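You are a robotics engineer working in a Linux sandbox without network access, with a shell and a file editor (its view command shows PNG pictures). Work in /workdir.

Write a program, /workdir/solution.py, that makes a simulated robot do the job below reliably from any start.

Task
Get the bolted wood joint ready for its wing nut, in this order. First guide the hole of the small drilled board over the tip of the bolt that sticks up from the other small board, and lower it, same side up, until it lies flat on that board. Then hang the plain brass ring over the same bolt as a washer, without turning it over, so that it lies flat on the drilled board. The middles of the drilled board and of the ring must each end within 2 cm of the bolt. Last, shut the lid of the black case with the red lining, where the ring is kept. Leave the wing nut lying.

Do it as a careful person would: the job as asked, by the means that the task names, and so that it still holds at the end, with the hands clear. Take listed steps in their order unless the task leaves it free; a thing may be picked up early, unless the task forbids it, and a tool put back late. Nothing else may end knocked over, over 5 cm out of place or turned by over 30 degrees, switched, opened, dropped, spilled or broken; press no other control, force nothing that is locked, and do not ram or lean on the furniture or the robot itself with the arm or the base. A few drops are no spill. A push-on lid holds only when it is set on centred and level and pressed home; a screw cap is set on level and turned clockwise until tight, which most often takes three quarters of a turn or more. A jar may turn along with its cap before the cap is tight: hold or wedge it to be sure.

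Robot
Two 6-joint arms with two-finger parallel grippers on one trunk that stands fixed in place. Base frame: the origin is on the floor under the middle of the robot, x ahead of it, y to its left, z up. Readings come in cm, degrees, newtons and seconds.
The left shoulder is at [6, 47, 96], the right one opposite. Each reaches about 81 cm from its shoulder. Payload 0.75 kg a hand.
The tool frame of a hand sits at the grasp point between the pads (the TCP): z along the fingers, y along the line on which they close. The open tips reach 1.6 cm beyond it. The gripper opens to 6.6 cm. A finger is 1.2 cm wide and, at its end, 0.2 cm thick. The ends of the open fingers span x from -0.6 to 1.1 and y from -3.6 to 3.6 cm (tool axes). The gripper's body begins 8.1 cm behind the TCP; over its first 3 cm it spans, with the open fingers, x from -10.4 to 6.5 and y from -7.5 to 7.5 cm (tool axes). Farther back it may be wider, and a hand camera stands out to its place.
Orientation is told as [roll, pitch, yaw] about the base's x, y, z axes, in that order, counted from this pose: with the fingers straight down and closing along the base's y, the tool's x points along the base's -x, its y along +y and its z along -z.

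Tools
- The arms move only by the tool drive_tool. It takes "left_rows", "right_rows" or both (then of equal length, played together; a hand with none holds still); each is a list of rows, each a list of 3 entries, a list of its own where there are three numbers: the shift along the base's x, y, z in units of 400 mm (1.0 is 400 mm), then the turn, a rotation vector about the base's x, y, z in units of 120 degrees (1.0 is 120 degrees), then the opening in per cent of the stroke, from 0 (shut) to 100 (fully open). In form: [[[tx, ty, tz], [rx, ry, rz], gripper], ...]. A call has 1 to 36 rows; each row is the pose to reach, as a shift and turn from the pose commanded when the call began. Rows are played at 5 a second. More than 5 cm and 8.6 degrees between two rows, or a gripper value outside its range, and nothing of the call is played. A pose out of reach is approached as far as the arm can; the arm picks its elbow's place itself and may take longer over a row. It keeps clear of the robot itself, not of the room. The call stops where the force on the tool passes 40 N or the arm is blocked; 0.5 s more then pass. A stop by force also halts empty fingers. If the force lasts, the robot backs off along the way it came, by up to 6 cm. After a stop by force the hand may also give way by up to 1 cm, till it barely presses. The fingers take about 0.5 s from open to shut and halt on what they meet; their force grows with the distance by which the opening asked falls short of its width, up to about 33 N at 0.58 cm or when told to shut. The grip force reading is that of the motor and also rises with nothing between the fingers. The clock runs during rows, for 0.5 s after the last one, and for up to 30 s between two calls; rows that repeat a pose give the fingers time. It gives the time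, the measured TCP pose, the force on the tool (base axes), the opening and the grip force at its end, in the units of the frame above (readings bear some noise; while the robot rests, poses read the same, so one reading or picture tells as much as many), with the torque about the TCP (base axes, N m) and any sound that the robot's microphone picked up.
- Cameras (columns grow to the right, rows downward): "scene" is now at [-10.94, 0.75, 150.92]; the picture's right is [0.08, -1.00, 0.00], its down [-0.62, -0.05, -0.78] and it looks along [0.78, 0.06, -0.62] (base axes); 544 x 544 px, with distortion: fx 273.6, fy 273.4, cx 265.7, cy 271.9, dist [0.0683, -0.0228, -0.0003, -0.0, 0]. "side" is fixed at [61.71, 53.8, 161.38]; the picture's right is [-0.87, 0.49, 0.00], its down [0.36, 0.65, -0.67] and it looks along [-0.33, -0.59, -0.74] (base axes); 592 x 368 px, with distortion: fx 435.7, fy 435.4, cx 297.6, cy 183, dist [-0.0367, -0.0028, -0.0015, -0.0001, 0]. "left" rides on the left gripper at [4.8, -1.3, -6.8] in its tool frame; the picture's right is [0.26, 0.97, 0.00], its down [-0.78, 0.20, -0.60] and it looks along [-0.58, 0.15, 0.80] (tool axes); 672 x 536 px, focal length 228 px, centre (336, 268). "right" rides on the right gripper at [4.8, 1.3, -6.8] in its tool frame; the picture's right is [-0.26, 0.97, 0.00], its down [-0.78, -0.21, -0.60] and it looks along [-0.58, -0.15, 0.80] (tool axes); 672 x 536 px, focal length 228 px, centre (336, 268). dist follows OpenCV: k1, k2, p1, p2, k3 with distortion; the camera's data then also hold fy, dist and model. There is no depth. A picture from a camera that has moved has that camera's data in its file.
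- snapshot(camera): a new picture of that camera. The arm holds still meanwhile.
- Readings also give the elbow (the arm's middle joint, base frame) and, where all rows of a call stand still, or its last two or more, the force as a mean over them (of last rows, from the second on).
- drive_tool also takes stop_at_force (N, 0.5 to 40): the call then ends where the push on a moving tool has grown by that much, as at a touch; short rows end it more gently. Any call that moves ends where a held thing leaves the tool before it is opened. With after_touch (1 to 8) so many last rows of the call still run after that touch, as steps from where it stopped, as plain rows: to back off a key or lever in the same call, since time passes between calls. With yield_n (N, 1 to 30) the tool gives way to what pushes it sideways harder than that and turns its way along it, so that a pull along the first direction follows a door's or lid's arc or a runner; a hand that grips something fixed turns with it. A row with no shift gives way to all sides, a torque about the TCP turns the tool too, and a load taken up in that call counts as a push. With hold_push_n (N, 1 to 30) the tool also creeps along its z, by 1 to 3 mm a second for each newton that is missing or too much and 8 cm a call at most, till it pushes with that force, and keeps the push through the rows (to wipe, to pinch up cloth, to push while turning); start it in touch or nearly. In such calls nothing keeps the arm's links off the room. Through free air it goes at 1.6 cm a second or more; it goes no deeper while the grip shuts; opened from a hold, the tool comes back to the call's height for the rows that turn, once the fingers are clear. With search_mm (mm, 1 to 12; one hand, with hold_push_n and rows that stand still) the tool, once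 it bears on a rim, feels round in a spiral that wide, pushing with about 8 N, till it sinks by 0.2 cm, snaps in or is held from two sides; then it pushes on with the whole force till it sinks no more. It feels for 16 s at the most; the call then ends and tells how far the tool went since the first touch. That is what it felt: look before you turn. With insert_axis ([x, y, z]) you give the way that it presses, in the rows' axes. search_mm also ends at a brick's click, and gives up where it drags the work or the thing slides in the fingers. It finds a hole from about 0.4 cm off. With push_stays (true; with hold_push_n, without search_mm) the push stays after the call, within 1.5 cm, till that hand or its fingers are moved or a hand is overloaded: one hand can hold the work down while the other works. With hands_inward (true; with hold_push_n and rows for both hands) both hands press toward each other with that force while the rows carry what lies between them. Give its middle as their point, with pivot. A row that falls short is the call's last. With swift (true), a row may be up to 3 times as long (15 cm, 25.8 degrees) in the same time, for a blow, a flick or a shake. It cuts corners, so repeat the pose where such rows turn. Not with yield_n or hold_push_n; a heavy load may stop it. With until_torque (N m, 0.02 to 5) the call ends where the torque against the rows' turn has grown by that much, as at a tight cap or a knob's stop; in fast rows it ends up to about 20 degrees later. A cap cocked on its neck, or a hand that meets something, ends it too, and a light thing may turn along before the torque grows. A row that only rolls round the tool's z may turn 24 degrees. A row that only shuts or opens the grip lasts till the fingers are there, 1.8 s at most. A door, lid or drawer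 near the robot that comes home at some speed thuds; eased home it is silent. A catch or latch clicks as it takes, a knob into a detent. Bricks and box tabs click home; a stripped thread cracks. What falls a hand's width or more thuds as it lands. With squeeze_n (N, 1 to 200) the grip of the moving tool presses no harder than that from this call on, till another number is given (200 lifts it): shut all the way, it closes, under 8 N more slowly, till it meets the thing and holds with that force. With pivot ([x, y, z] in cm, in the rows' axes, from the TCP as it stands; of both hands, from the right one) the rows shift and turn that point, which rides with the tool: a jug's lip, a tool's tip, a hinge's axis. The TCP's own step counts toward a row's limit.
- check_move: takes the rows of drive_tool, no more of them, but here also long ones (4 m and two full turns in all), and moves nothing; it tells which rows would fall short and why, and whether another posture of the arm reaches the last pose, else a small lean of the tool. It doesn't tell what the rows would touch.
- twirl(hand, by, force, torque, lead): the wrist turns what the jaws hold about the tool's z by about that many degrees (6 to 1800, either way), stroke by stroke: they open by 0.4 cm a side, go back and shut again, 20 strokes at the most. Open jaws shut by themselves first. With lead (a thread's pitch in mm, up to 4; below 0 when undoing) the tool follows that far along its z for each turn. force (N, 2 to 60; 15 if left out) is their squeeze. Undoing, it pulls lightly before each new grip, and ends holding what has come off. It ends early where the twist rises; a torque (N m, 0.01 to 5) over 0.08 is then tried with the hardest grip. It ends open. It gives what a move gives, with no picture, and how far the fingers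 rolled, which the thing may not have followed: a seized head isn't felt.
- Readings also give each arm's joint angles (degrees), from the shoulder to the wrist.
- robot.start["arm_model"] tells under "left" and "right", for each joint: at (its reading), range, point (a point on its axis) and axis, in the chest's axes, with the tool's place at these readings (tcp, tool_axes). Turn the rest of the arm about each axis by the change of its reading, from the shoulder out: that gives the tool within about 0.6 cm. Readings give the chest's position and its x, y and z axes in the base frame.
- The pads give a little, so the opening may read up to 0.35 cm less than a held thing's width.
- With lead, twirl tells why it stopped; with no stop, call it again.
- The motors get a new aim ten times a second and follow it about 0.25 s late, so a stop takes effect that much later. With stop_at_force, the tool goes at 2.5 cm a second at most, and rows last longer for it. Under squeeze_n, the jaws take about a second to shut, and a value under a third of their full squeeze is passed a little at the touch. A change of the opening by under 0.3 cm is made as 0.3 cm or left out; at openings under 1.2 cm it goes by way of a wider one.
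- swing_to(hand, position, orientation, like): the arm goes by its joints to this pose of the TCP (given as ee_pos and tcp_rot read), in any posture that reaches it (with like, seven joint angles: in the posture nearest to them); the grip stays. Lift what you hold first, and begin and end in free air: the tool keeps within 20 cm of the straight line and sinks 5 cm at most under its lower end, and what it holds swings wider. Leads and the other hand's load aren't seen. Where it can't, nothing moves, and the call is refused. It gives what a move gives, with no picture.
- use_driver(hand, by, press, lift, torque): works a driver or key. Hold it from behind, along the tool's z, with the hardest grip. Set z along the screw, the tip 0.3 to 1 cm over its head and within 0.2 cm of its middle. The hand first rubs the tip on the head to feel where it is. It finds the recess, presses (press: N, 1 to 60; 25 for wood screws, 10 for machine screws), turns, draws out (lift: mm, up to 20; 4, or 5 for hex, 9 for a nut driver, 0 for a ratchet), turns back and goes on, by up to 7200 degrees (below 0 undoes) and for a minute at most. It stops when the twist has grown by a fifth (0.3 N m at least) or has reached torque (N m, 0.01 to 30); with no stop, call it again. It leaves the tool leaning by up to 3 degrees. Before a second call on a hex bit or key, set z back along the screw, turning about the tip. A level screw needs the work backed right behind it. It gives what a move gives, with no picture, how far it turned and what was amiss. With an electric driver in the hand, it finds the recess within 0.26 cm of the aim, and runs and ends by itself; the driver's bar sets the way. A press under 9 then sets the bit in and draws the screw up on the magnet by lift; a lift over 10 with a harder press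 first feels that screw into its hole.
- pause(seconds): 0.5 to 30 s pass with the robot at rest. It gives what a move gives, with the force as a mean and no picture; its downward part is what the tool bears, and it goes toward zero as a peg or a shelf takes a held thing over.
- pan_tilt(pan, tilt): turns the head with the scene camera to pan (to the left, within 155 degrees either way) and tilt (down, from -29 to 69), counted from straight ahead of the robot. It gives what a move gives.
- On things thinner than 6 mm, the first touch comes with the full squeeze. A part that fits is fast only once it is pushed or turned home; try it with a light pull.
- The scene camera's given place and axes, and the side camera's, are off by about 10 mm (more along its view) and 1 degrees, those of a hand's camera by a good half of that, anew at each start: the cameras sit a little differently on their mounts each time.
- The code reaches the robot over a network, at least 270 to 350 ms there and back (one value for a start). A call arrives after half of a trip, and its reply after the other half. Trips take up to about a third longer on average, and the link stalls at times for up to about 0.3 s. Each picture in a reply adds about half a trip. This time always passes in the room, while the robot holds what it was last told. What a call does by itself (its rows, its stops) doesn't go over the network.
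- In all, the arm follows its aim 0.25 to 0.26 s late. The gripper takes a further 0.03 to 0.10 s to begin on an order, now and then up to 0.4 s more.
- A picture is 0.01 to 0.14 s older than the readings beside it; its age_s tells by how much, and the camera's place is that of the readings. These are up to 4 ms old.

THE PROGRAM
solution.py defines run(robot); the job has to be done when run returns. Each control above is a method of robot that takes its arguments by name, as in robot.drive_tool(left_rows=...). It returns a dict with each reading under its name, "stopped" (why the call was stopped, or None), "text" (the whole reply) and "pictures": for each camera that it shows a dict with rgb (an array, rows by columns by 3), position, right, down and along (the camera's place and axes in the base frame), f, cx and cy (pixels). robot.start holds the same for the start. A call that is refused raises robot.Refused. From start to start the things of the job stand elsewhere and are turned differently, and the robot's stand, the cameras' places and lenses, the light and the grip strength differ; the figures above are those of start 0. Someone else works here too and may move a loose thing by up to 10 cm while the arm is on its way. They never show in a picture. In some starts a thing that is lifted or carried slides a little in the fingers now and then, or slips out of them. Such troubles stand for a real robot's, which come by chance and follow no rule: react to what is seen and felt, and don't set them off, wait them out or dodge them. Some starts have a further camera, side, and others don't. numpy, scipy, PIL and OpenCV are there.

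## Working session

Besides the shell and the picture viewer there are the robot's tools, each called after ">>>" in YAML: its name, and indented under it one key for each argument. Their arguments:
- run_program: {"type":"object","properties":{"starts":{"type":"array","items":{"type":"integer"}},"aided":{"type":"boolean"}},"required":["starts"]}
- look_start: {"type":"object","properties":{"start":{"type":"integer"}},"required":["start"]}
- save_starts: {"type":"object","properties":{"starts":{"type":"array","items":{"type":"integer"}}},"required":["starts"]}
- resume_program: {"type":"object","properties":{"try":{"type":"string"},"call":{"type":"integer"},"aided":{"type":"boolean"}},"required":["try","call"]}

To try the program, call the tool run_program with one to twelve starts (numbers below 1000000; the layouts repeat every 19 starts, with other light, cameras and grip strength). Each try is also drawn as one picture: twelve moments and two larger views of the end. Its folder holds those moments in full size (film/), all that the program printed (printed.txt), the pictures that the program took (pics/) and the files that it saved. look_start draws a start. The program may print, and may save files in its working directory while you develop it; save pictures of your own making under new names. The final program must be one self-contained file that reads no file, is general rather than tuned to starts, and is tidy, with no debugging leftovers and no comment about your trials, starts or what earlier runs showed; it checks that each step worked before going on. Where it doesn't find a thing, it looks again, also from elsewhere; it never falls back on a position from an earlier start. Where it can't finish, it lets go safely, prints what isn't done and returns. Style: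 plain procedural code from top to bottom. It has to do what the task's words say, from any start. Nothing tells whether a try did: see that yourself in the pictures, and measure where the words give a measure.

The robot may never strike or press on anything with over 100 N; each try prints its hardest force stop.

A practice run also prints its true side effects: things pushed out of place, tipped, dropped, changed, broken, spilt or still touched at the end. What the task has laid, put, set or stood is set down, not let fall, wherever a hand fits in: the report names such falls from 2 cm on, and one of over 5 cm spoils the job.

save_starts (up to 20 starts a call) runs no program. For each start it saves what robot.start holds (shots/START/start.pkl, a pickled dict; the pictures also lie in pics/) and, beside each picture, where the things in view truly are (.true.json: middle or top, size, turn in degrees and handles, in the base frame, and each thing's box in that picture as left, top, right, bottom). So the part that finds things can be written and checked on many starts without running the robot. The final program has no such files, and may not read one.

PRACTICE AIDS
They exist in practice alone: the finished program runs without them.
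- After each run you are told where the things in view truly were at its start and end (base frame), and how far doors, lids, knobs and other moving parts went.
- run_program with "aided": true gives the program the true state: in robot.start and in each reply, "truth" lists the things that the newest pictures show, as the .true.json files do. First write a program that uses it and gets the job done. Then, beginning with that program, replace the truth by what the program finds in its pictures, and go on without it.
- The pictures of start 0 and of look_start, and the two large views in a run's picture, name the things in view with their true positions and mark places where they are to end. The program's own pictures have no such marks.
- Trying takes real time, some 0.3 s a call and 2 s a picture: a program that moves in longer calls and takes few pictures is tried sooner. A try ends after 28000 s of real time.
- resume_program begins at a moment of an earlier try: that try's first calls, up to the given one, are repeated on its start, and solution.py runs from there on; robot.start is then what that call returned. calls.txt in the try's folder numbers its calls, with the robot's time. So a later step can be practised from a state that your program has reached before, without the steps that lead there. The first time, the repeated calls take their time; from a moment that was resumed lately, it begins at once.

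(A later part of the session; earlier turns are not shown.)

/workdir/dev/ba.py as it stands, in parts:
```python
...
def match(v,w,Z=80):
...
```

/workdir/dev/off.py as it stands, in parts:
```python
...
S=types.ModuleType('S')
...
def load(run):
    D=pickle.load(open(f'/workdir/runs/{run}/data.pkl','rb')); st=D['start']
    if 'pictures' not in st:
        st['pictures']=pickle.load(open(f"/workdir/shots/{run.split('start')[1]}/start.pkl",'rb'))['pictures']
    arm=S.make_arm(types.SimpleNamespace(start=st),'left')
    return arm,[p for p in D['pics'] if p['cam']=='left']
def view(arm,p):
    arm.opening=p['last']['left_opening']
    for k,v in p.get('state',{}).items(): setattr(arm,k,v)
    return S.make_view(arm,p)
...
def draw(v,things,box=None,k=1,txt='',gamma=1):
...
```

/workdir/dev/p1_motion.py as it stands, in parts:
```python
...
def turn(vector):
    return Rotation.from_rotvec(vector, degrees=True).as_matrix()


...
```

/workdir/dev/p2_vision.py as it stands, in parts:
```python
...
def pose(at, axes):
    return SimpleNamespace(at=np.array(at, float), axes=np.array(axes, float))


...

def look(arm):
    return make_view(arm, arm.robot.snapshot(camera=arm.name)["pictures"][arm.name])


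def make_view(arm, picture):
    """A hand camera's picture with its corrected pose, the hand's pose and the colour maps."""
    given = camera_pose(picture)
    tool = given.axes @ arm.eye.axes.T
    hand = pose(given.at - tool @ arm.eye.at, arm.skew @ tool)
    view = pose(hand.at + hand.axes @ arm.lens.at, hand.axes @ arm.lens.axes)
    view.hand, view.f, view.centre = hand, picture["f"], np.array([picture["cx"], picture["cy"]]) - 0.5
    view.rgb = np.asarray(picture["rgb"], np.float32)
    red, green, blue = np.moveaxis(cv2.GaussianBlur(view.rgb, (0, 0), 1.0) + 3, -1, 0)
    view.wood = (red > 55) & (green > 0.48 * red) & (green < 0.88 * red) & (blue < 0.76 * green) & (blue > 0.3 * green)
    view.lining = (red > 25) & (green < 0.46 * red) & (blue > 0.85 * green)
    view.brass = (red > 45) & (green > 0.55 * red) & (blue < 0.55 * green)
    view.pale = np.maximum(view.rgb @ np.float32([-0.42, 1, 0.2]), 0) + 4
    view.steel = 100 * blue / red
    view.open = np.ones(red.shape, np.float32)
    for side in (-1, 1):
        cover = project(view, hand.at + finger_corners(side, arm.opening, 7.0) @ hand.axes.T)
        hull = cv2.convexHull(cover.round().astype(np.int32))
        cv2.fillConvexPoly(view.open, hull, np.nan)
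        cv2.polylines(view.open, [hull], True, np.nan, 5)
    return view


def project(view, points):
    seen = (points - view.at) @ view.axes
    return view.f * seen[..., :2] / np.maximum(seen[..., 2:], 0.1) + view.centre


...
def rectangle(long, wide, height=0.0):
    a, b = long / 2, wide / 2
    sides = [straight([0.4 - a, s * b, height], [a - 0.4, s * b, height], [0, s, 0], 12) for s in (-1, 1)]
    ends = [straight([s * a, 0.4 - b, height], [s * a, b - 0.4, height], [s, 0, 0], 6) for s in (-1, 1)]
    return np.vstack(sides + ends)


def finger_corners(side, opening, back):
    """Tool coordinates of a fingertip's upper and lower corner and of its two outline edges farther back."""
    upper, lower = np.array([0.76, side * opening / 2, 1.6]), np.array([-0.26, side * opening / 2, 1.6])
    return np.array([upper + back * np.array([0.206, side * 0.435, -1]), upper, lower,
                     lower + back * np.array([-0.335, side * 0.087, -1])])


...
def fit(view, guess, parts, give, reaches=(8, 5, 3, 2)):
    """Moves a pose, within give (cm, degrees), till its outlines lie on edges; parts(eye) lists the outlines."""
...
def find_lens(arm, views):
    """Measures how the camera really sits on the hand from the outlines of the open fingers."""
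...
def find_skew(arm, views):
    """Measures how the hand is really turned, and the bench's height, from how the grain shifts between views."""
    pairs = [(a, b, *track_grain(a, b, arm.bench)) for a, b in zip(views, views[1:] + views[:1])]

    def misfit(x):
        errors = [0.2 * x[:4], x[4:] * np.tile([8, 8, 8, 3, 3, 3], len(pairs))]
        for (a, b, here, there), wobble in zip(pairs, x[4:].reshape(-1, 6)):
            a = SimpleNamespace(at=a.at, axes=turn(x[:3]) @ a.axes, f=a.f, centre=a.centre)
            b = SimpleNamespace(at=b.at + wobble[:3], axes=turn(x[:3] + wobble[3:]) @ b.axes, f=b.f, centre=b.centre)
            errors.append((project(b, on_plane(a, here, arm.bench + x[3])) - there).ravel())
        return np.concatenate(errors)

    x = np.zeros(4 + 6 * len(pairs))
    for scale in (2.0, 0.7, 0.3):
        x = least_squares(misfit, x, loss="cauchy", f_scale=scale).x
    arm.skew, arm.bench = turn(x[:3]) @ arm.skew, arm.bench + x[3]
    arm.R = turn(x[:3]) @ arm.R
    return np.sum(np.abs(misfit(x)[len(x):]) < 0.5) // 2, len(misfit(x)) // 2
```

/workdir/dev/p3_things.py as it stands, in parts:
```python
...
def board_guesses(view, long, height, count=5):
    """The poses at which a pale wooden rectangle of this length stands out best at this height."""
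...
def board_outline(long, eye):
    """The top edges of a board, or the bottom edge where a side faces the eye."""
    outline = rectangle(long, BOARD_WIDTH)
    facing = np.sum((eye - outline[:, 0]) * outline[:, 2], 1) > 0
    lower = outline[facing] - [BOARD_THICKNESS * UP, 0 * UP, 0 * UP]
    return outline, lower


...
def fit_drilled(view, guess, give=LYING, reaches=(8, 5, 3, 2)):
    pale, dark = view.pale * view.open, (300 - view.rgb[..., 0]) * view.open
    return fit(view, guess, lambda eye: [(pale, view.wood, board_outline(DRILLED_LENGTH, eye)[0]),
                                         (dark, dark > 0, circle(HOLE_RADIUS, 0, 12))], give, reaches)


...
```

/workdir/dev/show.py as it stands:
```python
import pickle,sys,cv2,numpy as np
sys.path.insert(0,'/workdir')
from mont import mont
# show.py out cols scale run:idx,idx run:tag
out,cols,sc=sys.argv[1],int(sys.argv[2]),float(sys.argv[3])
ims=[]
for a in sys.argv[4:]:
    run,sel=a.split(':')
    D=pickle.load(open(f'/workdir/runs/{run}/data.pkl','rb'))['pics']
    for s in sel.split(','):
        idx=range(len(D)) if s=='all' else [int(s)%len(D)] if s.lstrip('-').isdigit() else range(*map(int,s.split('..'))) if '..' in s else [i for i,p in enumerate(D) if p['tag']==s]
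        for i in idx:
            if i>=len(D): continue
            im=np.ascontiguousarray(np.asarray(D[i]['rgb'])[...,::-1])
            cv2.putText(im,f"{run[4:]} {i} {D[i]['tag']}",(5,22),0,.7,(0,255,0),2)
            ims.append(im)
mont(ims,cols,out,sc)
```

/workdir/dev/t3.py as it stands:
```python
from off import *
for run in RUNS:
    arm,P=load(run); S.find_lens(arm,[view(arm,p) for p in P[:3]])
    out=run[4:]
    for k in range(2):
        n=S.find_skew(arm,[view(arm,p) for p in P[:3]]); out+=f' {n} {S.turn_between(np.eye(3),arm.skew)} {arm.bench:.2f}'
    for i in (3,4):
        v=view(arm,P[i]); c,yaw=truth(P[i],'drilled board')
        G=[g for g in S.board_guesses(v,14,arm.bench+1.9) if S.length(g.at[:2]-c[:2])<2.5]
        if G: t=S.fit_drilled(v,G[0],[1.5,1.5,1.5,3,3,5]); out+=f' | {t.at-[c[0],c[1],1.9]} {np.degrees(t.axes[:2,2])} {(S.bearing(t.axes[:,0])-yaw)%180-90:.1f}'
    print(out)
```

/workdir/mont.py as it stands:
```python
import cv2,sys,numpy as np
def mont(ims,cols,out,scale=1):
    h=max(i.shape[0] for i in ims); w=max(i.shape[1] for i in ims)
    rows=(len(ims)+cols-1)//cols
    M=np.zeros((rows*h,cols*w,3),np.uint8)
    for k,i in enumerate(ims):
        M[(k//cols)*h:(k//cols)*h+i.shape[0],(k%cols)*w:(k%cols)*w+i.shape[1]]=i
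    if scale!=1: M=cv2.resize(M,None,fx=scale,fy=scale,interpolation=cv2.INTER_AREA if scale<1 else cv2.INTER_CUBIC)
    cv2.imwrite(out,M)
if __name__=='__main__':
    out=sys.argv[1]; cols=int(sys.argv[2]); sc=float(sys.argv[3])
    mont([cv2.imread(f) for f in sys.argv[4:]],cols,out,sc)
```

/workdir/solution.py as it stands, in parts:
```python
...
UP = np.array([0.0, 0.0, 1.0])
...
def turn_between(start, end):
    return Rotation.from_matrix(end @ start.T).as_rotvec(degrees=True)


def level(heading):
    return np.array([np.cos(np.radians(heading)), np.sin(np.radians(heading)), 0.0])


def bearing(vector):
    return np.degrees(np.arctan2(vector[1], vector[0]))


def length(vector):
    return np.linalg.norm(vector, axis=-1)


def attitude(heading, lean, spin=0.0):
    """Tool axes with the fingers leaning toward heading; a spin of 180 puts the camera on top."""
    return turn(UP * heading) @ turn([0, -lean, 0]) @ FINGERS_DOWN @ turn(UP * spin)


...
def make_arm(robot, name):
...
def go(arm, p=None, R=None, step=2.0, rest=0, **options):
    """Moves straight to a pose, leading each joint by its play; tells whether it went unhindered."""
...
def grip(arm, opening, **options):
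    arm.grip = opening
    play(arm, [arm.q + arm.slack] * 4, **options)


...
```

```bash
cd /workdir && python - <<'E'
s=open('/workdir/dev/p2_vision.py').read()
s=s.replace("""    for scale in (2.0, 0.7, 0.3):
        x = least_squares(misfit, x, loss="cauchy", f_scale=scale).x""","""    for scale in (6.0, 2.0, 0.7, 0.3):
        x = least_squares(misfit, x, loss="cauchy", f_scale=scale, max_nfev=25).x""")
s=s.replace("""def look(arm):
    return make_view(arm, arm.robot.snapshot(camera=arm.name)["pictures"][arm.name])
""","""def look(arm):
    return make_view(arm, arm.robot.snapshot(camera=arm.name)["pictures"][arm.name])


def hide(view, points):
    \"\"\"Marks what lies behind the hull of these points as not in view.\"\"\"
    hull = cv2.convexHull(project(view, points).round().astype(np.int32))
    cv2.fillConvexPoly(view.open, hull, np.nan)
    cv2.polylines(view.open, [hull], True, np.nan, 5)
""")
s=s.replace("""        cover = project(view, hand.at + finger_corners(side, arm.opening, 7.0) @ hand.axes.T)
        hull = cv2.convexHull(cover.round().astype(np.int32))
        cv2.fillConvexPoly(view.open, hull, np.nan)
        cv2.polylines(view.open, [hull], True, np.nan, 5)
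""","""        hide(view, hand.at + finger_corners(side, arm.opening, 7.0) @ hand.axes.T)
""")
s=s.replace("view.hand, view.f, view.centre = hand,","view.picture, view.hand = picture, hand\n    view.f, view.centre =")
open('/workdir/dev/p2_vision.py','w').write(s)
E
cat > dev/dbg.py <<'E'


import pickle, time, sys
PICS = []
LOG = open('log.txt', 'w')
np.set_printoptions(precision=2, suppress=True, linewidth=220)
def log(*a):
    print(*a, file=LOG, flush=True)
def look(arm, tag=None):
    r = arm.robot.snapshot(camera=arm.name)
    p = dict(r['pictures'][arm.name]); p['cam'] = arm.name; p['tag'] = tag or sys._getframe(1).f_code.co_name
    p['read'] = {k: v for k, v in r.items() if k != 'pictures'}
    p['last'] = {k: v for k, v in arm.reply.items() if k != 'pictures'}
    p['state'] = {k: getattr(arm, k) for k in ('skew', 'bench', 'lens', 'held') if hasattr(arm, k)}
    PICS.append(p)
    log(f"  [pic {len(PICS) - 1} {p['tag']}] t={arm.reply['t']}")
    return make_view(arm, p)
def truth(name):
    for p in PICS[::-1]:
        for t in p['read'].get('truth', []):
            if t['name'] == name:
                return t
def tr(name):
    t = truth(name)
    return t and (t['centre'], t.get('yaw'), t.get('tilt'))
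def dump(robot):
    start = dict(robot.start); start['pictures'] = {k: {a: b for a, b in v.items() if a != 'rgb'} for k, v in start.get('pictures', {}).items()}
    pickle.dump(dict(pics=PICS, start=start), open('data.pkl', 'wb'))
    del PICS[:]
E
cat > dev/exp5.py <<'E'


def find(view, long, fitter, height, near=None):
    T=[fitter(view,g) for g in board_guesses(view,long,height)]
    T=[t for t in T if t.match[0]>.75 and t.shown[0]>.45 and t.match[1]>(.8 if long==14 else .25) and t.shown[1]>.7 and (near is None or length(t.at[:2]-near[:2])<3)]
    return T[0] if T else None
def move(L,p,R,view=None,**k):
    go(L,p,R,rest=1,**k)
def run(robot):
    global LOG
    LOG=open('log.txt','w')
    L,Rt=make_arm(robot,'left'),make_arm(robot,'right')
    try:
        go(Rt,[22,-30,116],attitude(0,0))
        go(L,[34,14,110],attitude(0,10,90))
        R=attitude(0,30,180)
        go(L,[36,12,105],R)
        V=[]
        for p in ([38,14,100],[44,16,100],[42,20,100]):
            go(L,p,R,rest=1); V.append(look(L,'survey'))
        find_lens(L,V)
        for k in range(2): log(find_skew(L,[make_view(L,v.picture) for v in V]),turn_between(np.eye(3),L.skew),L.bench)
        c=np.array(tr('drilled board')[0])
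        go(L,[c[0]-3,c[1]-1,93],R,rest=1); look(L); c=np.array(tr('drilled board')[0])
        go(L,[c[0]-3,c[1]-1,93],R,rest=1)
        b=find(look(L,'board'),14,fit_drilled,L.bench+1.9)
        for up in (5,2.2,0):
            h=(bearing(b.axes[:,0])+90)%180-90; R=attitude(h,30,180)
            aim=b.at-0.8*level(h)+up*UP
            go(L,aim,R,step=1 if up<3 else 2,rest=1); v=look(L,'down'); b=fit_drilled(v,b)
            log('board',b.at,b.match,np.degrees(b.axes[:2,2]),'hand',v.hand.at-aim,L.p-v.hand.at,turn_between(R,L.R),tr('drilled board'))
        grip(L,0); log('grip',L.opening,L.reply['left_grip_force'])
        v=look(L,'grip'); b=fit_drilled(v,b,[1,1,1,3,3,3]); log('held',b.at-v.hand.at,b.match,np.degrees(b.axes[:2,2]),tr('drilled board'))
        held=pose((b.at-v.hand.at)@v.hand.axes,v.hand.axes.T@b.axes)
        def see(tag):
            v=look(L,tag); g=pose(v.hand.at+v.hand.axes@held.at,v.hand.axes@held.axes)
            b=fit_drilled(v,g,[1,1,1,3,3,3]); log(tag,b.at-g.at,b.match,np.degrees(b.axes[:2,2]),'F',L.reply['left_wrist_force'],L.reply['stopped'],tr('drilled board'),tr('board with bolt'))
            return v,b
        go(L,L.p+7.5*UP,step=1.5,rest=1); v,b=see('lift')
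        for k in range(2):
            c=np.array(tr('board with bolt')[0]); R=attitude(-10,30,180)
            go(L,np.r_[c[:2],L.bench+10]-4*level(-10)+12*level(80),R,rest=1); v,b=see('aside')
        hide(v,b.at+rectangle(14.3,5.3)[:,0]@b.axes.T)
        B=find(v,16,lambda v,g:fit(v,g,lambda eye:[(v.pale*v.open,v.wood,board_outline(16,eye)[0])]*2,[1.5,1.5,.3,.3,.3,5]),L.bench+1.9,c)
        log('bolt',B and (B.at,B.match,B.shown))
        tip=B.at+4.3*UP
        go(L,L.p+(tip+3.4*UP-b.at),R,rest=1); v,b=see('hover')
        for d in ([0,0,.8],[0,0,.4],[.3,0,.4],[0,.3,.4],[0,-.3,.4],[0,0,.4]):
            go(L,L.p+(tip+1.9*UP+d-b.at),R,step=.5,rest=1); v,b=see('hover'); log('   off',b.at-tip-1.9*UP)
        for k in range(3):
            go(L,L.p-.5*UP,R,step=.25,rest=1); v,b=see('in'); log('   off',b.at-tip-1.9*UP)
    finally:
        dump(robot)
E
cat > build.sh <<'E'
#!/bin/bash
# build.sh expN : development build
cd /workdir; cat dev/p[0-9]_*.py dev/dbg.py dev/$1.py > solution.py
E
chmod +x build.sh; ./build.sh exp5; cd dev; python t3.py | cut -c1-110 | tail -6
```

```text
start17 (np.int64(67), 499) [ 3.55 -2.55 -1.88] 79.13 (np.int64(350), 537) [ 3.57 -2.47 -1.96] 79.26 | [-0.53 
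start2 (np.int64(404), 689) [-1.82 -0.29  2.23] 80.22 (np.int64(500), 704) [-1.89 -0.32  2.3 ] 80.21 | [ 0.31 
start4 (np.int64(179), 666) [-1.22  2.78  1.15] 80.50 (np.int64(502), 645) [-1.19  2.63  1.01] 80.42 | [-0.14 
start6 (np.int64(381), 520) [ 0.32  1.11 -0.39] 79.99 (np.int64(368), 496) [ 0.25  0.98 -0.56] 79.99 | [-0.21 
start7 (np.int64(337), 489) [ 3.15 -1.73 -1.1 ] 79.89 (np.int64(417), 561) [ 3.24 -1.5  -1.2 ] 79.93 | [-0.57 
start8 (np.int64(85), 669) [-0.43 -2.4  -0.73] 79.14 (np.int64(103), 690) [-0.69 -2.09 -0.22] 79.76 | [ 0.38  
```

>>> run_program:
  starts: [0,3,7]
  aided: true

```text
start 0: the program crashed; ended at 43 s after 27 calls; force stops 0; side effects: lap board is still touched; picture: runs/006_start0/film.png
truly, at the start (base frame, cm): drilled board middle [39.1, 24.4, 80.9], turned -90.0 degrees; board with bolt middle [44.4, 6.4, 83.1], turned 22.0 degrees; brass ring middle [37.9, -10.3, 85.4], turned -90.0 degrees; red-lined case lid middle [52.7, -15.4, 92.2], turned to 104.0 degrees (shut 0.0, open 104.0); cleaner spray trigger middle [41.7, -30.1, 102.6], turned to -0.0 degrees (shut 0.0, open 22.0); buffing pad middle [37.9, -10.3, 82.9], turned -90.0 degrees; weed control spray trigger middle [50.9, -29.5, 102.6], turned to -0.0 degrees (shut 0.0, open 22.0); cleaner spray bottle middle [39.3, -32.8, 93.5], turned -132.0 degrees; red-lined case middle [42.0, -14.8, 82.5], turned -93.0 degrees; coiled black cable middle [43.8, -18.4, 81.6]; weed control spray bottle middle [48.5, -32.2, 93.5], turned -132.0 degrees; glue bottle cap middle [30.8, -48.3, 91.1], turned -150.0 degrees; wing nut middle [57.0, 13.0, 81.0], turned -90.0 degrees; small screwdriver middle [52.7, 31.2, 82.0], turned -2.0 degrees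; glue bottle middle [30.8, -48.3, 86.2], turned -150.0 degrees; smoked plastic case lid middle [69.9, -12.2, 104.3], turned to -0.0 degrees (shut 0.0, open 100.0)
truly, at the end (base frame, cm): drilled board middle [43.5, 17.7, 89.3], turned -101.0 degrees; board with bolt middle [44.4, 6.4, 83.1], turned 22.0 degrees; brass ring middle [37.9, -10.3, 85.4], turned -90.0 degrees; red-lined case lid middle [52.7, -15.4, 92.2], turned to 104.0 degrees (shut 0.0, open 104.0); small screwdriver middle [52.7, 31.2, 82.0], turned -2.0 degrees; wing nut middle [57.0, 13.0, 81.0], turned -90.0 degrees; pliers handle middle [48.7, 33.6, 80.4], turned to 0.0 degrees (shut 0.0, open 30.0); pliers middle [48.5, 35.5, 80.4], turned -12.0 degrees; bent chrome tube middle [57.7, 30.3, 81.1], turned -106.0 degrees; cleaner spray trigger middle [41.7, -30.1, 102.6], turned to -0.0 degrees (shut 0.0, open 22.0); buffing pad middle [37.9, -10.3, 82.9], turned -90.0 degrees; weed control spray trigger middle [50.9, -29.5, 102.6], turned to -0.0 degrees (shut 0.0, open 22.0); glue bottle cap middle [30.8, -48.3, 91.1], turned -150.0 degrees; oilstone middle [66.8, 37.6, 81.9], turned -87.0 degrees; cleaner spray bottle middle [39.3, -32.8, 93.5], turned -132.0 degrees; oilstone box middle [66.8, 37.6, 81.0], turned -87.0 degrees
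truly, parts that move: red-lined case lid turns from 0 (shut) to 104 (open) degrees: 104 at the start, 104 to 104 on the way, 104 at the end; cleaner spray trigger turns from 0 (shut) to 22 (open) degrees: -0 at the start, -0 to -0 on the way, -0 at the end; weed control spray trigger turns from 0 (shut) to 22 (open) degrees: -0 at the start, -0 to -0 on the way, -0 at the end; smoked plastic case lid turns from 0 (shut) to 100 (open) degrees: -0 at the start, -0 to -0 on the way, -0 at the end; pliers handle turns from 0 (shut) to 30 (open) degrees: 0 at the start, 0 to 0 on the way, 0 at the end
Traceback (most recent call last):
  File "solution.py", line 499, in run
    tip=B.at+4.3*UP
        ^^^^
AttributeError: 'NoneType' object has no attribute 'at'

start 3: the program crashed; ended at 23 s after 13 calls; force stops 0; side effects: none; picture: runs/006_start3/film.png
truly, at the start (base frame, cm): drilled board middle [37.3, 19.0, 80.9], turned -90.0 degrees; board with bolt middle [39.6, 4.6, 83.1], turned -95.0 degrees; brass ring middle [37.9, -15.3, 85.4], turned -90.0 degrees; red-lined case lid middle [52.7, -20.4, 92.2], turned to 104.0 degrees (shut 0.0, open 104.0); cleaner spray trigger middle [41.7, -35.1, 102.6], turned to -0.0 degrees (shut 0.0, open 22.0); weed control spray trigger middle [50.9, -34.5, 102.6], turned to -0.0 degrees (shut 0.0, open 22.0); cleaner spray bottle middle [39.3, -37.8, 93.5], turned -132.0 degrees; buffing pad middle [37.9, -15.3, 82.9], turned -90.0 degrees; weed control spray bottle middle [48.5, -37.2, 93.5], turned -132.0 degrees; red-lined case middle [42.0, -19.8, 82.5], turned -93.0 degrees; coiled black cable middle [43.8, -23.4, 81.6]; glue bottle cap middle [30.8, -53.3, 91.1], turned -150.0 degrees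; wing nut middle [57.0, 8.0, 81.0], turned -90.0 degrees; small screwdriver middle [52.7, 26.2, 82.0], turned -2.0 degrees; smoked plastic case lid middle [69.9, -17.2, 104.3], turned to -0.0 degrees (shut 0.0, open 100.0); pliers handle middle [48.7, 28.6, 80.4], turned to 0.0 degrees (shut 0.0, open 30.0)
truly, at the end (base frame, cm): drilled board middle [37.3, 19.0, 80.9], turned -90.0 degrees; board with bolt middle [39.6, 4.6, 83.1], turned -95.0 degrees; brass ring middle [37.9, -15.3, 85.4], turned -90.0 degrees; red-lined case lid middle [52.7, -20.4, 92.2], turned to 104.0 degrees (shut 0.0, open 104.0); small screwdriver middle [52.7, 26.2, 82.0], turned -2.0 degrees; pliers handle middle [48.7, 28.6, 80.4], turned to 0.0 degrees (shut 0.0, open 30.0); pliers middle [48.5, 30.5, 80.4], turned -12.0 degrees; cleaner spray trigger middle [41.7, -35.1, 102.6], turned to -0.0 degrees (shut 0.0, open 22.0); bent chrome tube middle [57.7, 25.3, 81.1], turned -106.0 degrees; wing nut middle [57.0, 8.0, 81.0], turned -90.0 degrees; weed control spray trigger middle [50.9, -34.5, 102.6], turned to -0.0 degrees (shut 0.0, open 22.0); cleaner spray bottle middle [39.3, -37.8, 93.5], turned -132.0 degrees; buffing pad middle [37.9, -15.3, 82.9], turned -90.0 degrees; glue bottle cap middle [30.8, -53.3, 91.1], turned -150.0 degrees; hand drill middle [43.1, 50.6, 81.8], turned 100.0 degrees; oilstone middle [66.8, 32.6, 81.9], turned -87.0 degrees
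truly, parts that move: red-lined case lid turns from 0 (shut) to 104 (open) degrees: 104 at the start, 104 to 104 on the way, 104 at the end; cleaner spray trigger turns from 0 (shut) to 22 (open) degrees: -0 at the start, -0 to -0 on the way, -0 at the end; weed control spray trigger turns from 0 (shut) to 22 (open) degrees: -0 at the start, -0 to -0 on the way, -0 at the end; smoked plastic case lid turns from 0 (shut) to 100 (open) degrees: -0 at the start, -0 to -0 on the way, -0 at the end; pliers handle turns from 0 (shut) to 30 (open) degrees: 0 at the start, 0 to 0 on the way, 0 at the end
Traceback (most recent call last):
  File "solution.py", line 481, in run
    h=(bearing(b.axes[:,0])+90)%180-90; R=attitude(h,30,180)
               ^^^^^^
AttributeError: 'NoneType' object has no attribute 'axes'

start 7: the program crashed; ended at 42 s after 27 calls; force stops 0; side effects: lap board is still touched; picture: runs/006_start7/film.png
truly, at the start (base frame, cm): drilled board middle [39.6, 23.1, 80.9], turned -90.0 degrees; board with bolt middle [44.6, 13.0, 83.1], turned -173.0 degrees; brass ring middle [37.9, -10.3, 85.4], turned -90.0 degrees; red-lined case lid middle [52.7, -15.4, 92.2], turned to 104.0 degrees (shut 0.0, open 104.0); cleaner spray trigger middle [41.7, -30.1, 102.6], turned to -0.0 degrees (shut 0.0, open 22.0); weed control spray trigger middle [50.9, -29.5, 102.6], turned to -0.0 degrees (shut 0.0, open 22.0); cleaner spray bottle middle [39.3, -32.8, 93.5], turned -132.0 degrees; buffing pad middle [37.9, -10.3, 82.9], turned -90.0 degrees; weed control spray bottle middle [48.5, -32.2, 93.5], turned -132.0 degrees; red-lined case middle [42.0, -14.8, 82.5], turned -93.0 degrees; coiled black cable middle [43.8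, -18.4, 81.6]; glue bottle cap middle [30.8, -48.3, 91.1], turned -150.0 degrees; glue bottle middle [30.8, -48.3, 86.2], turned -150.0 degrees; smoked plastic case lid middle [69.9, -12.1, 104.3], turned to -0.0 degrees (shut 0.0, open 100.0); smoked plastic case middle [70.0, -12.1, 101.0], turned -90.0 degrees; wing nut middle [57.0, 13.0, 81.0], turned -90.0 degrees
truly, at the end (base frame, cm): drilled board middle [43.8, 25.2, 89.2], turned -101.0 degrees; board with bolt middle [44.6, 13.0, 83.1], turned -173.0 degrees; brass ring middle [37.9, -10.3, 85.4], turned -90.0 degrees; red-lined case lid middle [52.7, -15.4, 92.2], turned to 104.0 degrees (shut 0.0, open 104.0); small screwdriver middle [52.7, 31.2, 82.0], turned -2.0 degrees; pliers handle middle [48.7, 33.6, 80.4], turned to 0.0 degrees (shut 0.0, open 30.0); pliers middle [48.5, 35.5, 80.4], turned -12.0 degrees; bent chrome tube middle [57.6, 30.3, 81.1], turned -106.0 degrees; wing nut middle [57.0, 13.0, 81.0], turned -90.0 degrees; cleaner spray trigger middle [41.7, -30.1, 102.6], turned to -0.0 degrees (shut 0.0, open 22.0); oilstone middle [66.8, 37.6, 81.9], turned -87.0 degrees; oilstone box middle [66.8, 37.6, 81.0], turned -87.0 degrees; hand drill middle [43.0, 55.6, 81.8], turned 100.0 degrees; cranked nut driver middle [57.8, 50.0, 81.3], turned -81.0 degrees; glue bottle cap middle [30.8, -48.3, 91.1], turned -150.0 degrees; weed control spray trigger middle [50.9, -29.5, 102.6], turned to -0.0 degrees (shut 0.0, open 22.0)
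truly, parts that move: red-lined case lid turns from 0 (shut) to 104 (open) degrees: 104 at the start, 104 to 104 on the way, 104 at the end; cleaner spray trigger turns from 0 (shut) to 22 (open) degrees: -0 at the start, -0 to -0 on the way, -0 at the end; weed control spray trigger turns from 0 (shut) to 22 (open) degrees: -0 at the start, -0 to -0 on the way, -0 at the end; smoked plastic case lid turns from 0 (shut) to 100 (open) degrees: -0 at the start, -0 to -0 on the way, -0 at the end; pliers handle turns from 0 (shut) to 30 (open) degrees: 0 at the start, 0 to 0 on the way, 0 at the end
Traceback (most recent call last):
  File "solution.py", line 499, in run
    tip=B.at+4.3*UP
        ^^^^
AttributeError: 'NoneType' object has no attribute 'at'
```

```bash
cd /workdir && cat runs/006_start0/log.txt | grep -v '\[pic' ; cat runs/006_start7/log.txt | grep -v '\[pic'; cat runs/006_start3/log.txt | grep -v '\[pic'; python dev/show.py v/a.png 3 .9 006_start0:8,9,11 006_start7:8,11 006_start3:4
```

```text
(np.int64(357), 872) [ 1.9  -2.55 -2.61] 79.55749538616996
(np.int64(731), 923) [ 1.94 -2.42 -2.52] 79.60720432527727
board [38.96 25.21 81.42] [np.float64(0.9444444444444444), np.float64(1.0)] [-0.36 -0.44] hand [-0.25 -0.07  0.07] [0.17 0.13 0.07] [-0.12  0.08  0.13] ([39.1, 24.4, 80.9], -90.0, 0)
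board [38.98 25.3  81.48] [np.float64(0.9722222222222222), np.float64(1.0)] [-0.74 -0.9 ] hand [-0.25 -0.02 -0.09] [0.2  0.06 0.06] [-0.12  0.08 -0.21] ([39.1, 24.4, 80.9], -90.0, 0)
board [38.98 25.3  81.53] [np.float64(0.8846153846153846), np.float64(1.0)] [-0.85 -1.86] hand [-0.24 -0.11 -0.04] [0.19 0.11 0.03] [-0.13 -0.03 -0.11] ([39.1, 24.4, 80.9], -90.0, 0)
grip 4.94 33.5
held [ 1.02 -0.02  0.19] [np.float64(0.8571428571428571), np.float64(1.0)] [-1.17 -3.61] ([39.1, 24.3, 81.0], -90.0, 0)
lift [-0.01  0.03 -0.05] [np.float64(1.0), np.float64(0.6666666666666666)] [-0.89 -1.43] F [1.3, 0.3, -10.6] None ([39.2, 24.4, 88.5], -89.0, 1) ([44.4, 6.4, 83.1], 22.0, 0)
aside [-0.    0.01 -0.01] [np.float64(0.8571428571428571), np.float64(0.9166666666666666)] [-0.95 -2.16] F [-7.4, 5.0, 1.2] None ([43.6, 18.0, 89.0], -101.0, 1) ([44.4, 6.4, 83.1], 22.0, 0)
aside [-0.    0.01 -0.01] [np.float64(0.8571428571428571), np.float64(0.9166666666666666)] [-1.83 -2.26] F [12.3, -11.5, -5.5] None ([43.5, 17.7, 89.3], -101.0, 1) ([44.4, 6.4, 83.1], 22.0, 0)
bolt None
(np.int64(330), 572) [ 3.76 -1.8  -2.15] 79.70056794437991
(np.int64(475), 624) [ 3.84 -1.79 -2.13] 79.70277339960255
board [39.18 23.41 81.6 ] [np.float64(1.0), np.float64(1.0)] [-0.45 -0.29] hand [0.11 0.38 0.13] [-0.13 -0.25 -0.03] [-0.09 -0.06 -0.22] ([39.6, 23.1, 80.9], -90.0, 0)
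board [39.09 23.44 81.59] [np.float64(0.9722222222222222), np.float64(1.0)] [-0.43 -0.62] hand [0.01 0.28 0.1 ] [-0.13 -0.28  0.01] [-0.03 -0.01  0.25] ([39.6, 23.1, 80.9], -90.0, 0)
board [39.07 23.43 81.6 ] [np.float64(0.9705882352941176), np.float64(1.0)] [-0.53 -1.06] hand [ 0.18  0.29 -0.03] [-0.15 -0.24  0.  ] [ 0.14  0.1  -0.02] ([39.6, 23.1, 80.9], -90.0, 0)
grip 4.95 29.4
held [ 0.59 -0.    0.08] [np.float64(0.9), np.float64(1.0)] [-0.49 -1.01] ([39.6, 23.4, 80.9], -90.0, 0)
lift [0.01 0.01 0.  ] [np.float64(0.9666666666666667), np.float64(0.75)] [-0.5  -0.62] F [1.2, 0.4, -11.0] None ([39.6, 23.5, 88.4], -89.0, 0) ([44.6, 13.0, 83.1], -173.0, 0)
aside [-0.01  0.01  0.  ] [np.float64(0.8666666666666667), np.float64(0.25)] [-0.67 -0.09] F [-10.4, 5.7, 0.4] None ([43.6, 25.3, 88.6], -101.0, 1) ([44.6, 13.0, 83.1], -173.0, 0)
aside [0.02 0.   0.  ] [np.float64(0.8333333333333334), np.float64(0.5)] [-0.86 -0.23] F [7.6, -4.5, -4.6] None ([43.8, 25.2, 89.1], -101.0, 0) ([44.6, 13.0, 83.1], -173.0, 0)
bolt None
(np.int64(457), 601) [-1.18 -0.63 -0.17] 80.0891201068733
(np.int64(483), 637) [-1.27 -0.52 -0.18] 80.05186229932268
```

View /workdir/v/a.png

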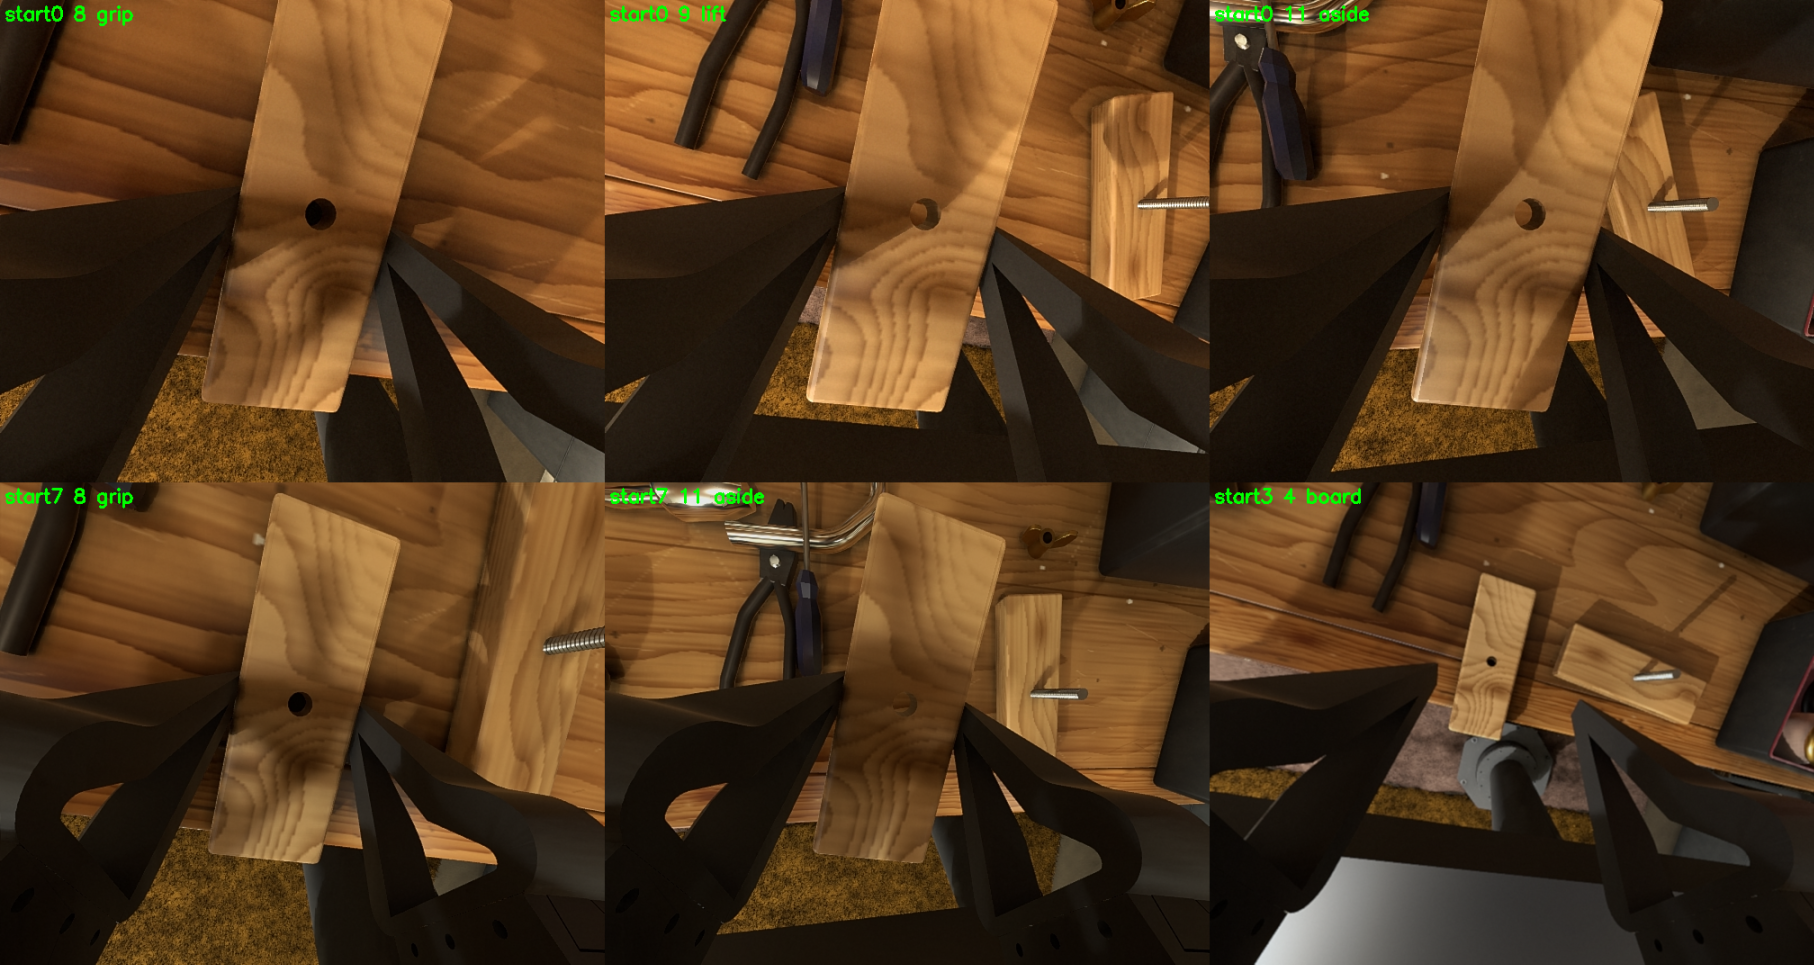

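```bash
cd /workdir/dev && cat > t4.py <<'E'
from off import *
ims=[]
for run,i,long in(('006_start3',4,14),('006_start7',11,16),('006_start0',11,16)):
    arm,P=load(run); v=view(arm,P[i])
    if long==16:
        v0=view(arm,P[8]); b=S.fit_drilled(v0,S.pose(v0.hand.at+[.8,0,.1],S.turn([0,0,1.])),[1,1,1,3,3,3],(20,10,5,3,2)); 
        b=S.pose(v.hand.at+v.hand.axes@((b.at-v0.hand.at)@v0.hand.axes),v.hand.axes@v0.hand.axes.T@b.axes)
        S.hide(v,b.at+S.rectangle(14.3,5.3)[:,0]@b.axes.T)
    G=S.board_guesses(v,long,arm.bench+1.9); T=[(S.fit_drilled if long==14 else S.fit_bolted)(v,g) for g in G]
    for g,t in zip(G,T): print(run,g.at,t.at,np.array(t.match),np.array(t.shown))
    print(truth(P[i],'drilled board' if long==14 else 'board with bolt'))
    v.rgb=v.rgb*np.where(v.wood,1,.5)[...,None]*np.nan_to_num(v.open,nan=.5)[...,None]
    ims.append(draw(v,T[:1]))
mont(ims,3,'/workdir/v/a.png',.9)
E
python t4.py
```

```text
006_start3 [37.38 19.49 81.95] [37.51 19.38 81.73] [0.97 0.67] [1. 1.]
006_start3 [39.73  8.23 81.95] [39.68  8.31 82.47] [0.75 0.25] [1. 1.]
006_start3 [39.59  6.17 81.95] [39.46  6.15 82.45] [0.83 0.08] [1. 1.]
006_start3 [39.01  0.7  81.95] [38.98  0.88 82.46] [0.78 0.25] [1. 1.]
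006_start3 [42.63 19.49 81.95] [42.82 19.38 81.42] [0.67 0.33] [1. 1.]
(array([37.3, 19. , 80.9]), -90.0)
006_start7 [45.19 13.18 81.6 ] [44.75 13.4  81.94] [0.91 0.67] [0.64 1.  ]
006_start7 [47.15 13.61 81.6 ] [47.33 13.63 81.84] [0.88 0.  ] [0.69 1.  ]
006_start7 [51.1   4.41 81.6 ] [51.03  4.87 81.94] [0.44 0.23] [1.   0.72]
006_start7 [46.36  7.04 81.6 ] [46.13  7.85 82.29] [0.47 0.05] [0.89 1.  ]
006_start7 [50.65  8.63 81.6 ] [50.77  8.84 81.58] [0.49 0.17] [0.97 1.  ]
(array([44.6, 13. , 83.1]), -173.0)
006_start0 [50.04  0.21 81.51] [50.12  0.51 81.93] [0.59 0.  ] [0.75 0.33]
006_start0 [53.21 -1.85 81.51] [53.08  0.02 82.52] [0.46 0.25] [0.67 0.22]
006_start0 [48.94  3.17 81.51] [48.4   4.8  82.43] [0.44 0.17] [0.69 1.  ]
006_start0 [46.19  3.07 81.51] [46.45  3.09 80.6 ] [0.33 0.  ] [0.75 1.  ]
006_start0 [46.32  0.6  81.51] [46.52  0.46 81.54] [0.29 0.  ] [0.94 0.5 ]
(array([44.4,  6.4, 83.1]), 22.0)
```

View /workdir/v/a.png

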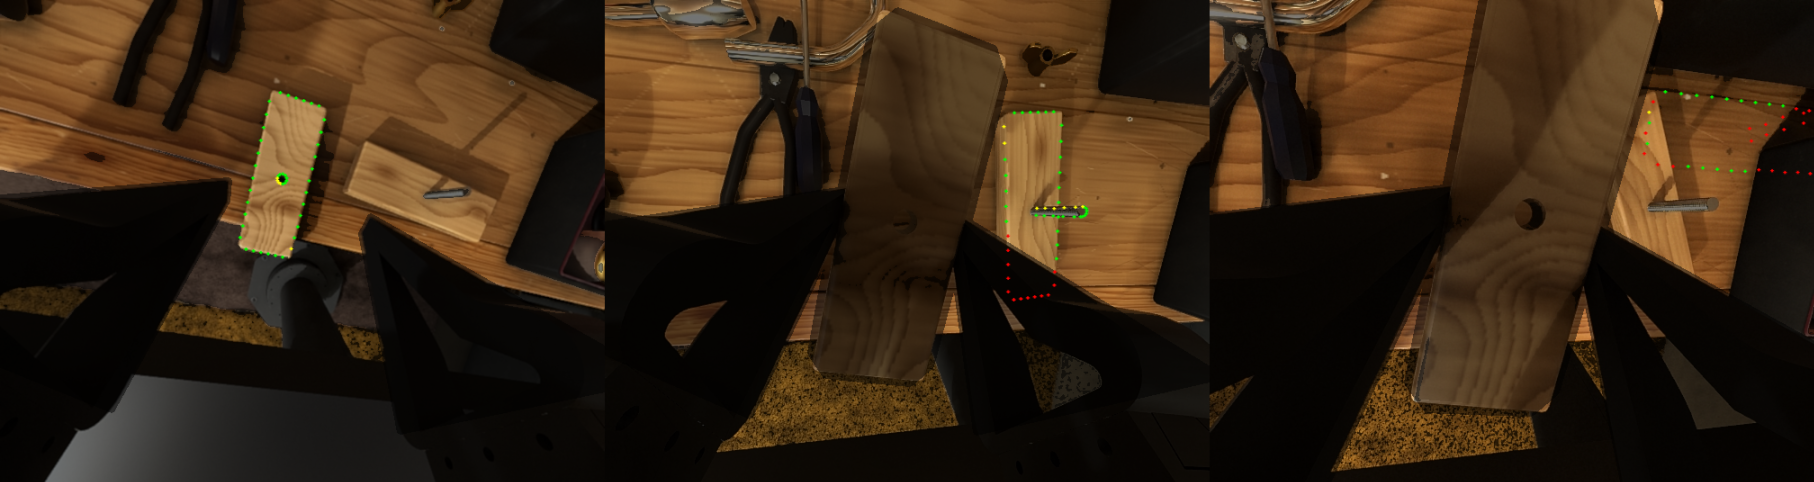

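```bash
cd /workdir && python - <<'E'
s=open('dev/exp5.py').read()
s=s.replace("(.8 if long==14","(.5 if long==14")
a=s.index("        for k in range(2):\n            c=np.array(tr('board with bolt')")
b=s.index("        go(L,L.p+(tip+3.4*UP-b.at)")
s=s[:a]+"""        c=np.array(tr('board with bolt')[0]); R=attitude(-10,30,180)
        go(L,np.r_[c[:2],L.bench+10.5]-1*level(-10),R,rest=1); v,b=see('aside')
        c=np.array(tr('board with bolt')[0])
        tip=b.at+(c+3.1*UP)-(np.array(tr('drilled board')[0])+.95*UP)
        go(L,L.p+(tip+3.4*UP-b.at),R,rest=1); v,b=see('hover')
        c=np.array(tr('board with bolt')[0])
        tip=b.at+(c+3.1*UP)-(np.array(tr('drilled board')[0])+.95*UP)
"""+s[b:]
s=s.replace("""        for k in range(3):
            go(L,L.p-.5*UP,R,step=.25,rest=1); v,b=see('in'); log('   off',b.at-tip-1.9*UP)
""","""        for k in range(2):
            go(L,L.p+(tip+1.9*UP+[0,0,.3]-b.at),R,step=.5,rest=1); v,b=see('hover'); log('   off',b.at-tip-1.9*UP)
        for d in (.5,.5,.5,1,1,1,.5):
            go(L,L.p-d*UP,R,step=.25,rest=1); v,b=see('in'); log('   off',b.at-tip-1.9*UP)
        grip(L,100); look(L,'open'); go(L,L.p+8*UP,R); look(L,'up'); log(tr('drilled board'),tr('board with bolt'))
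""")
s=s.replace("b.match","np.array(b.match)")
open('dev/exp5.py','w').write(s)
E
./build.sh exp5
```

```text
(no output)
```

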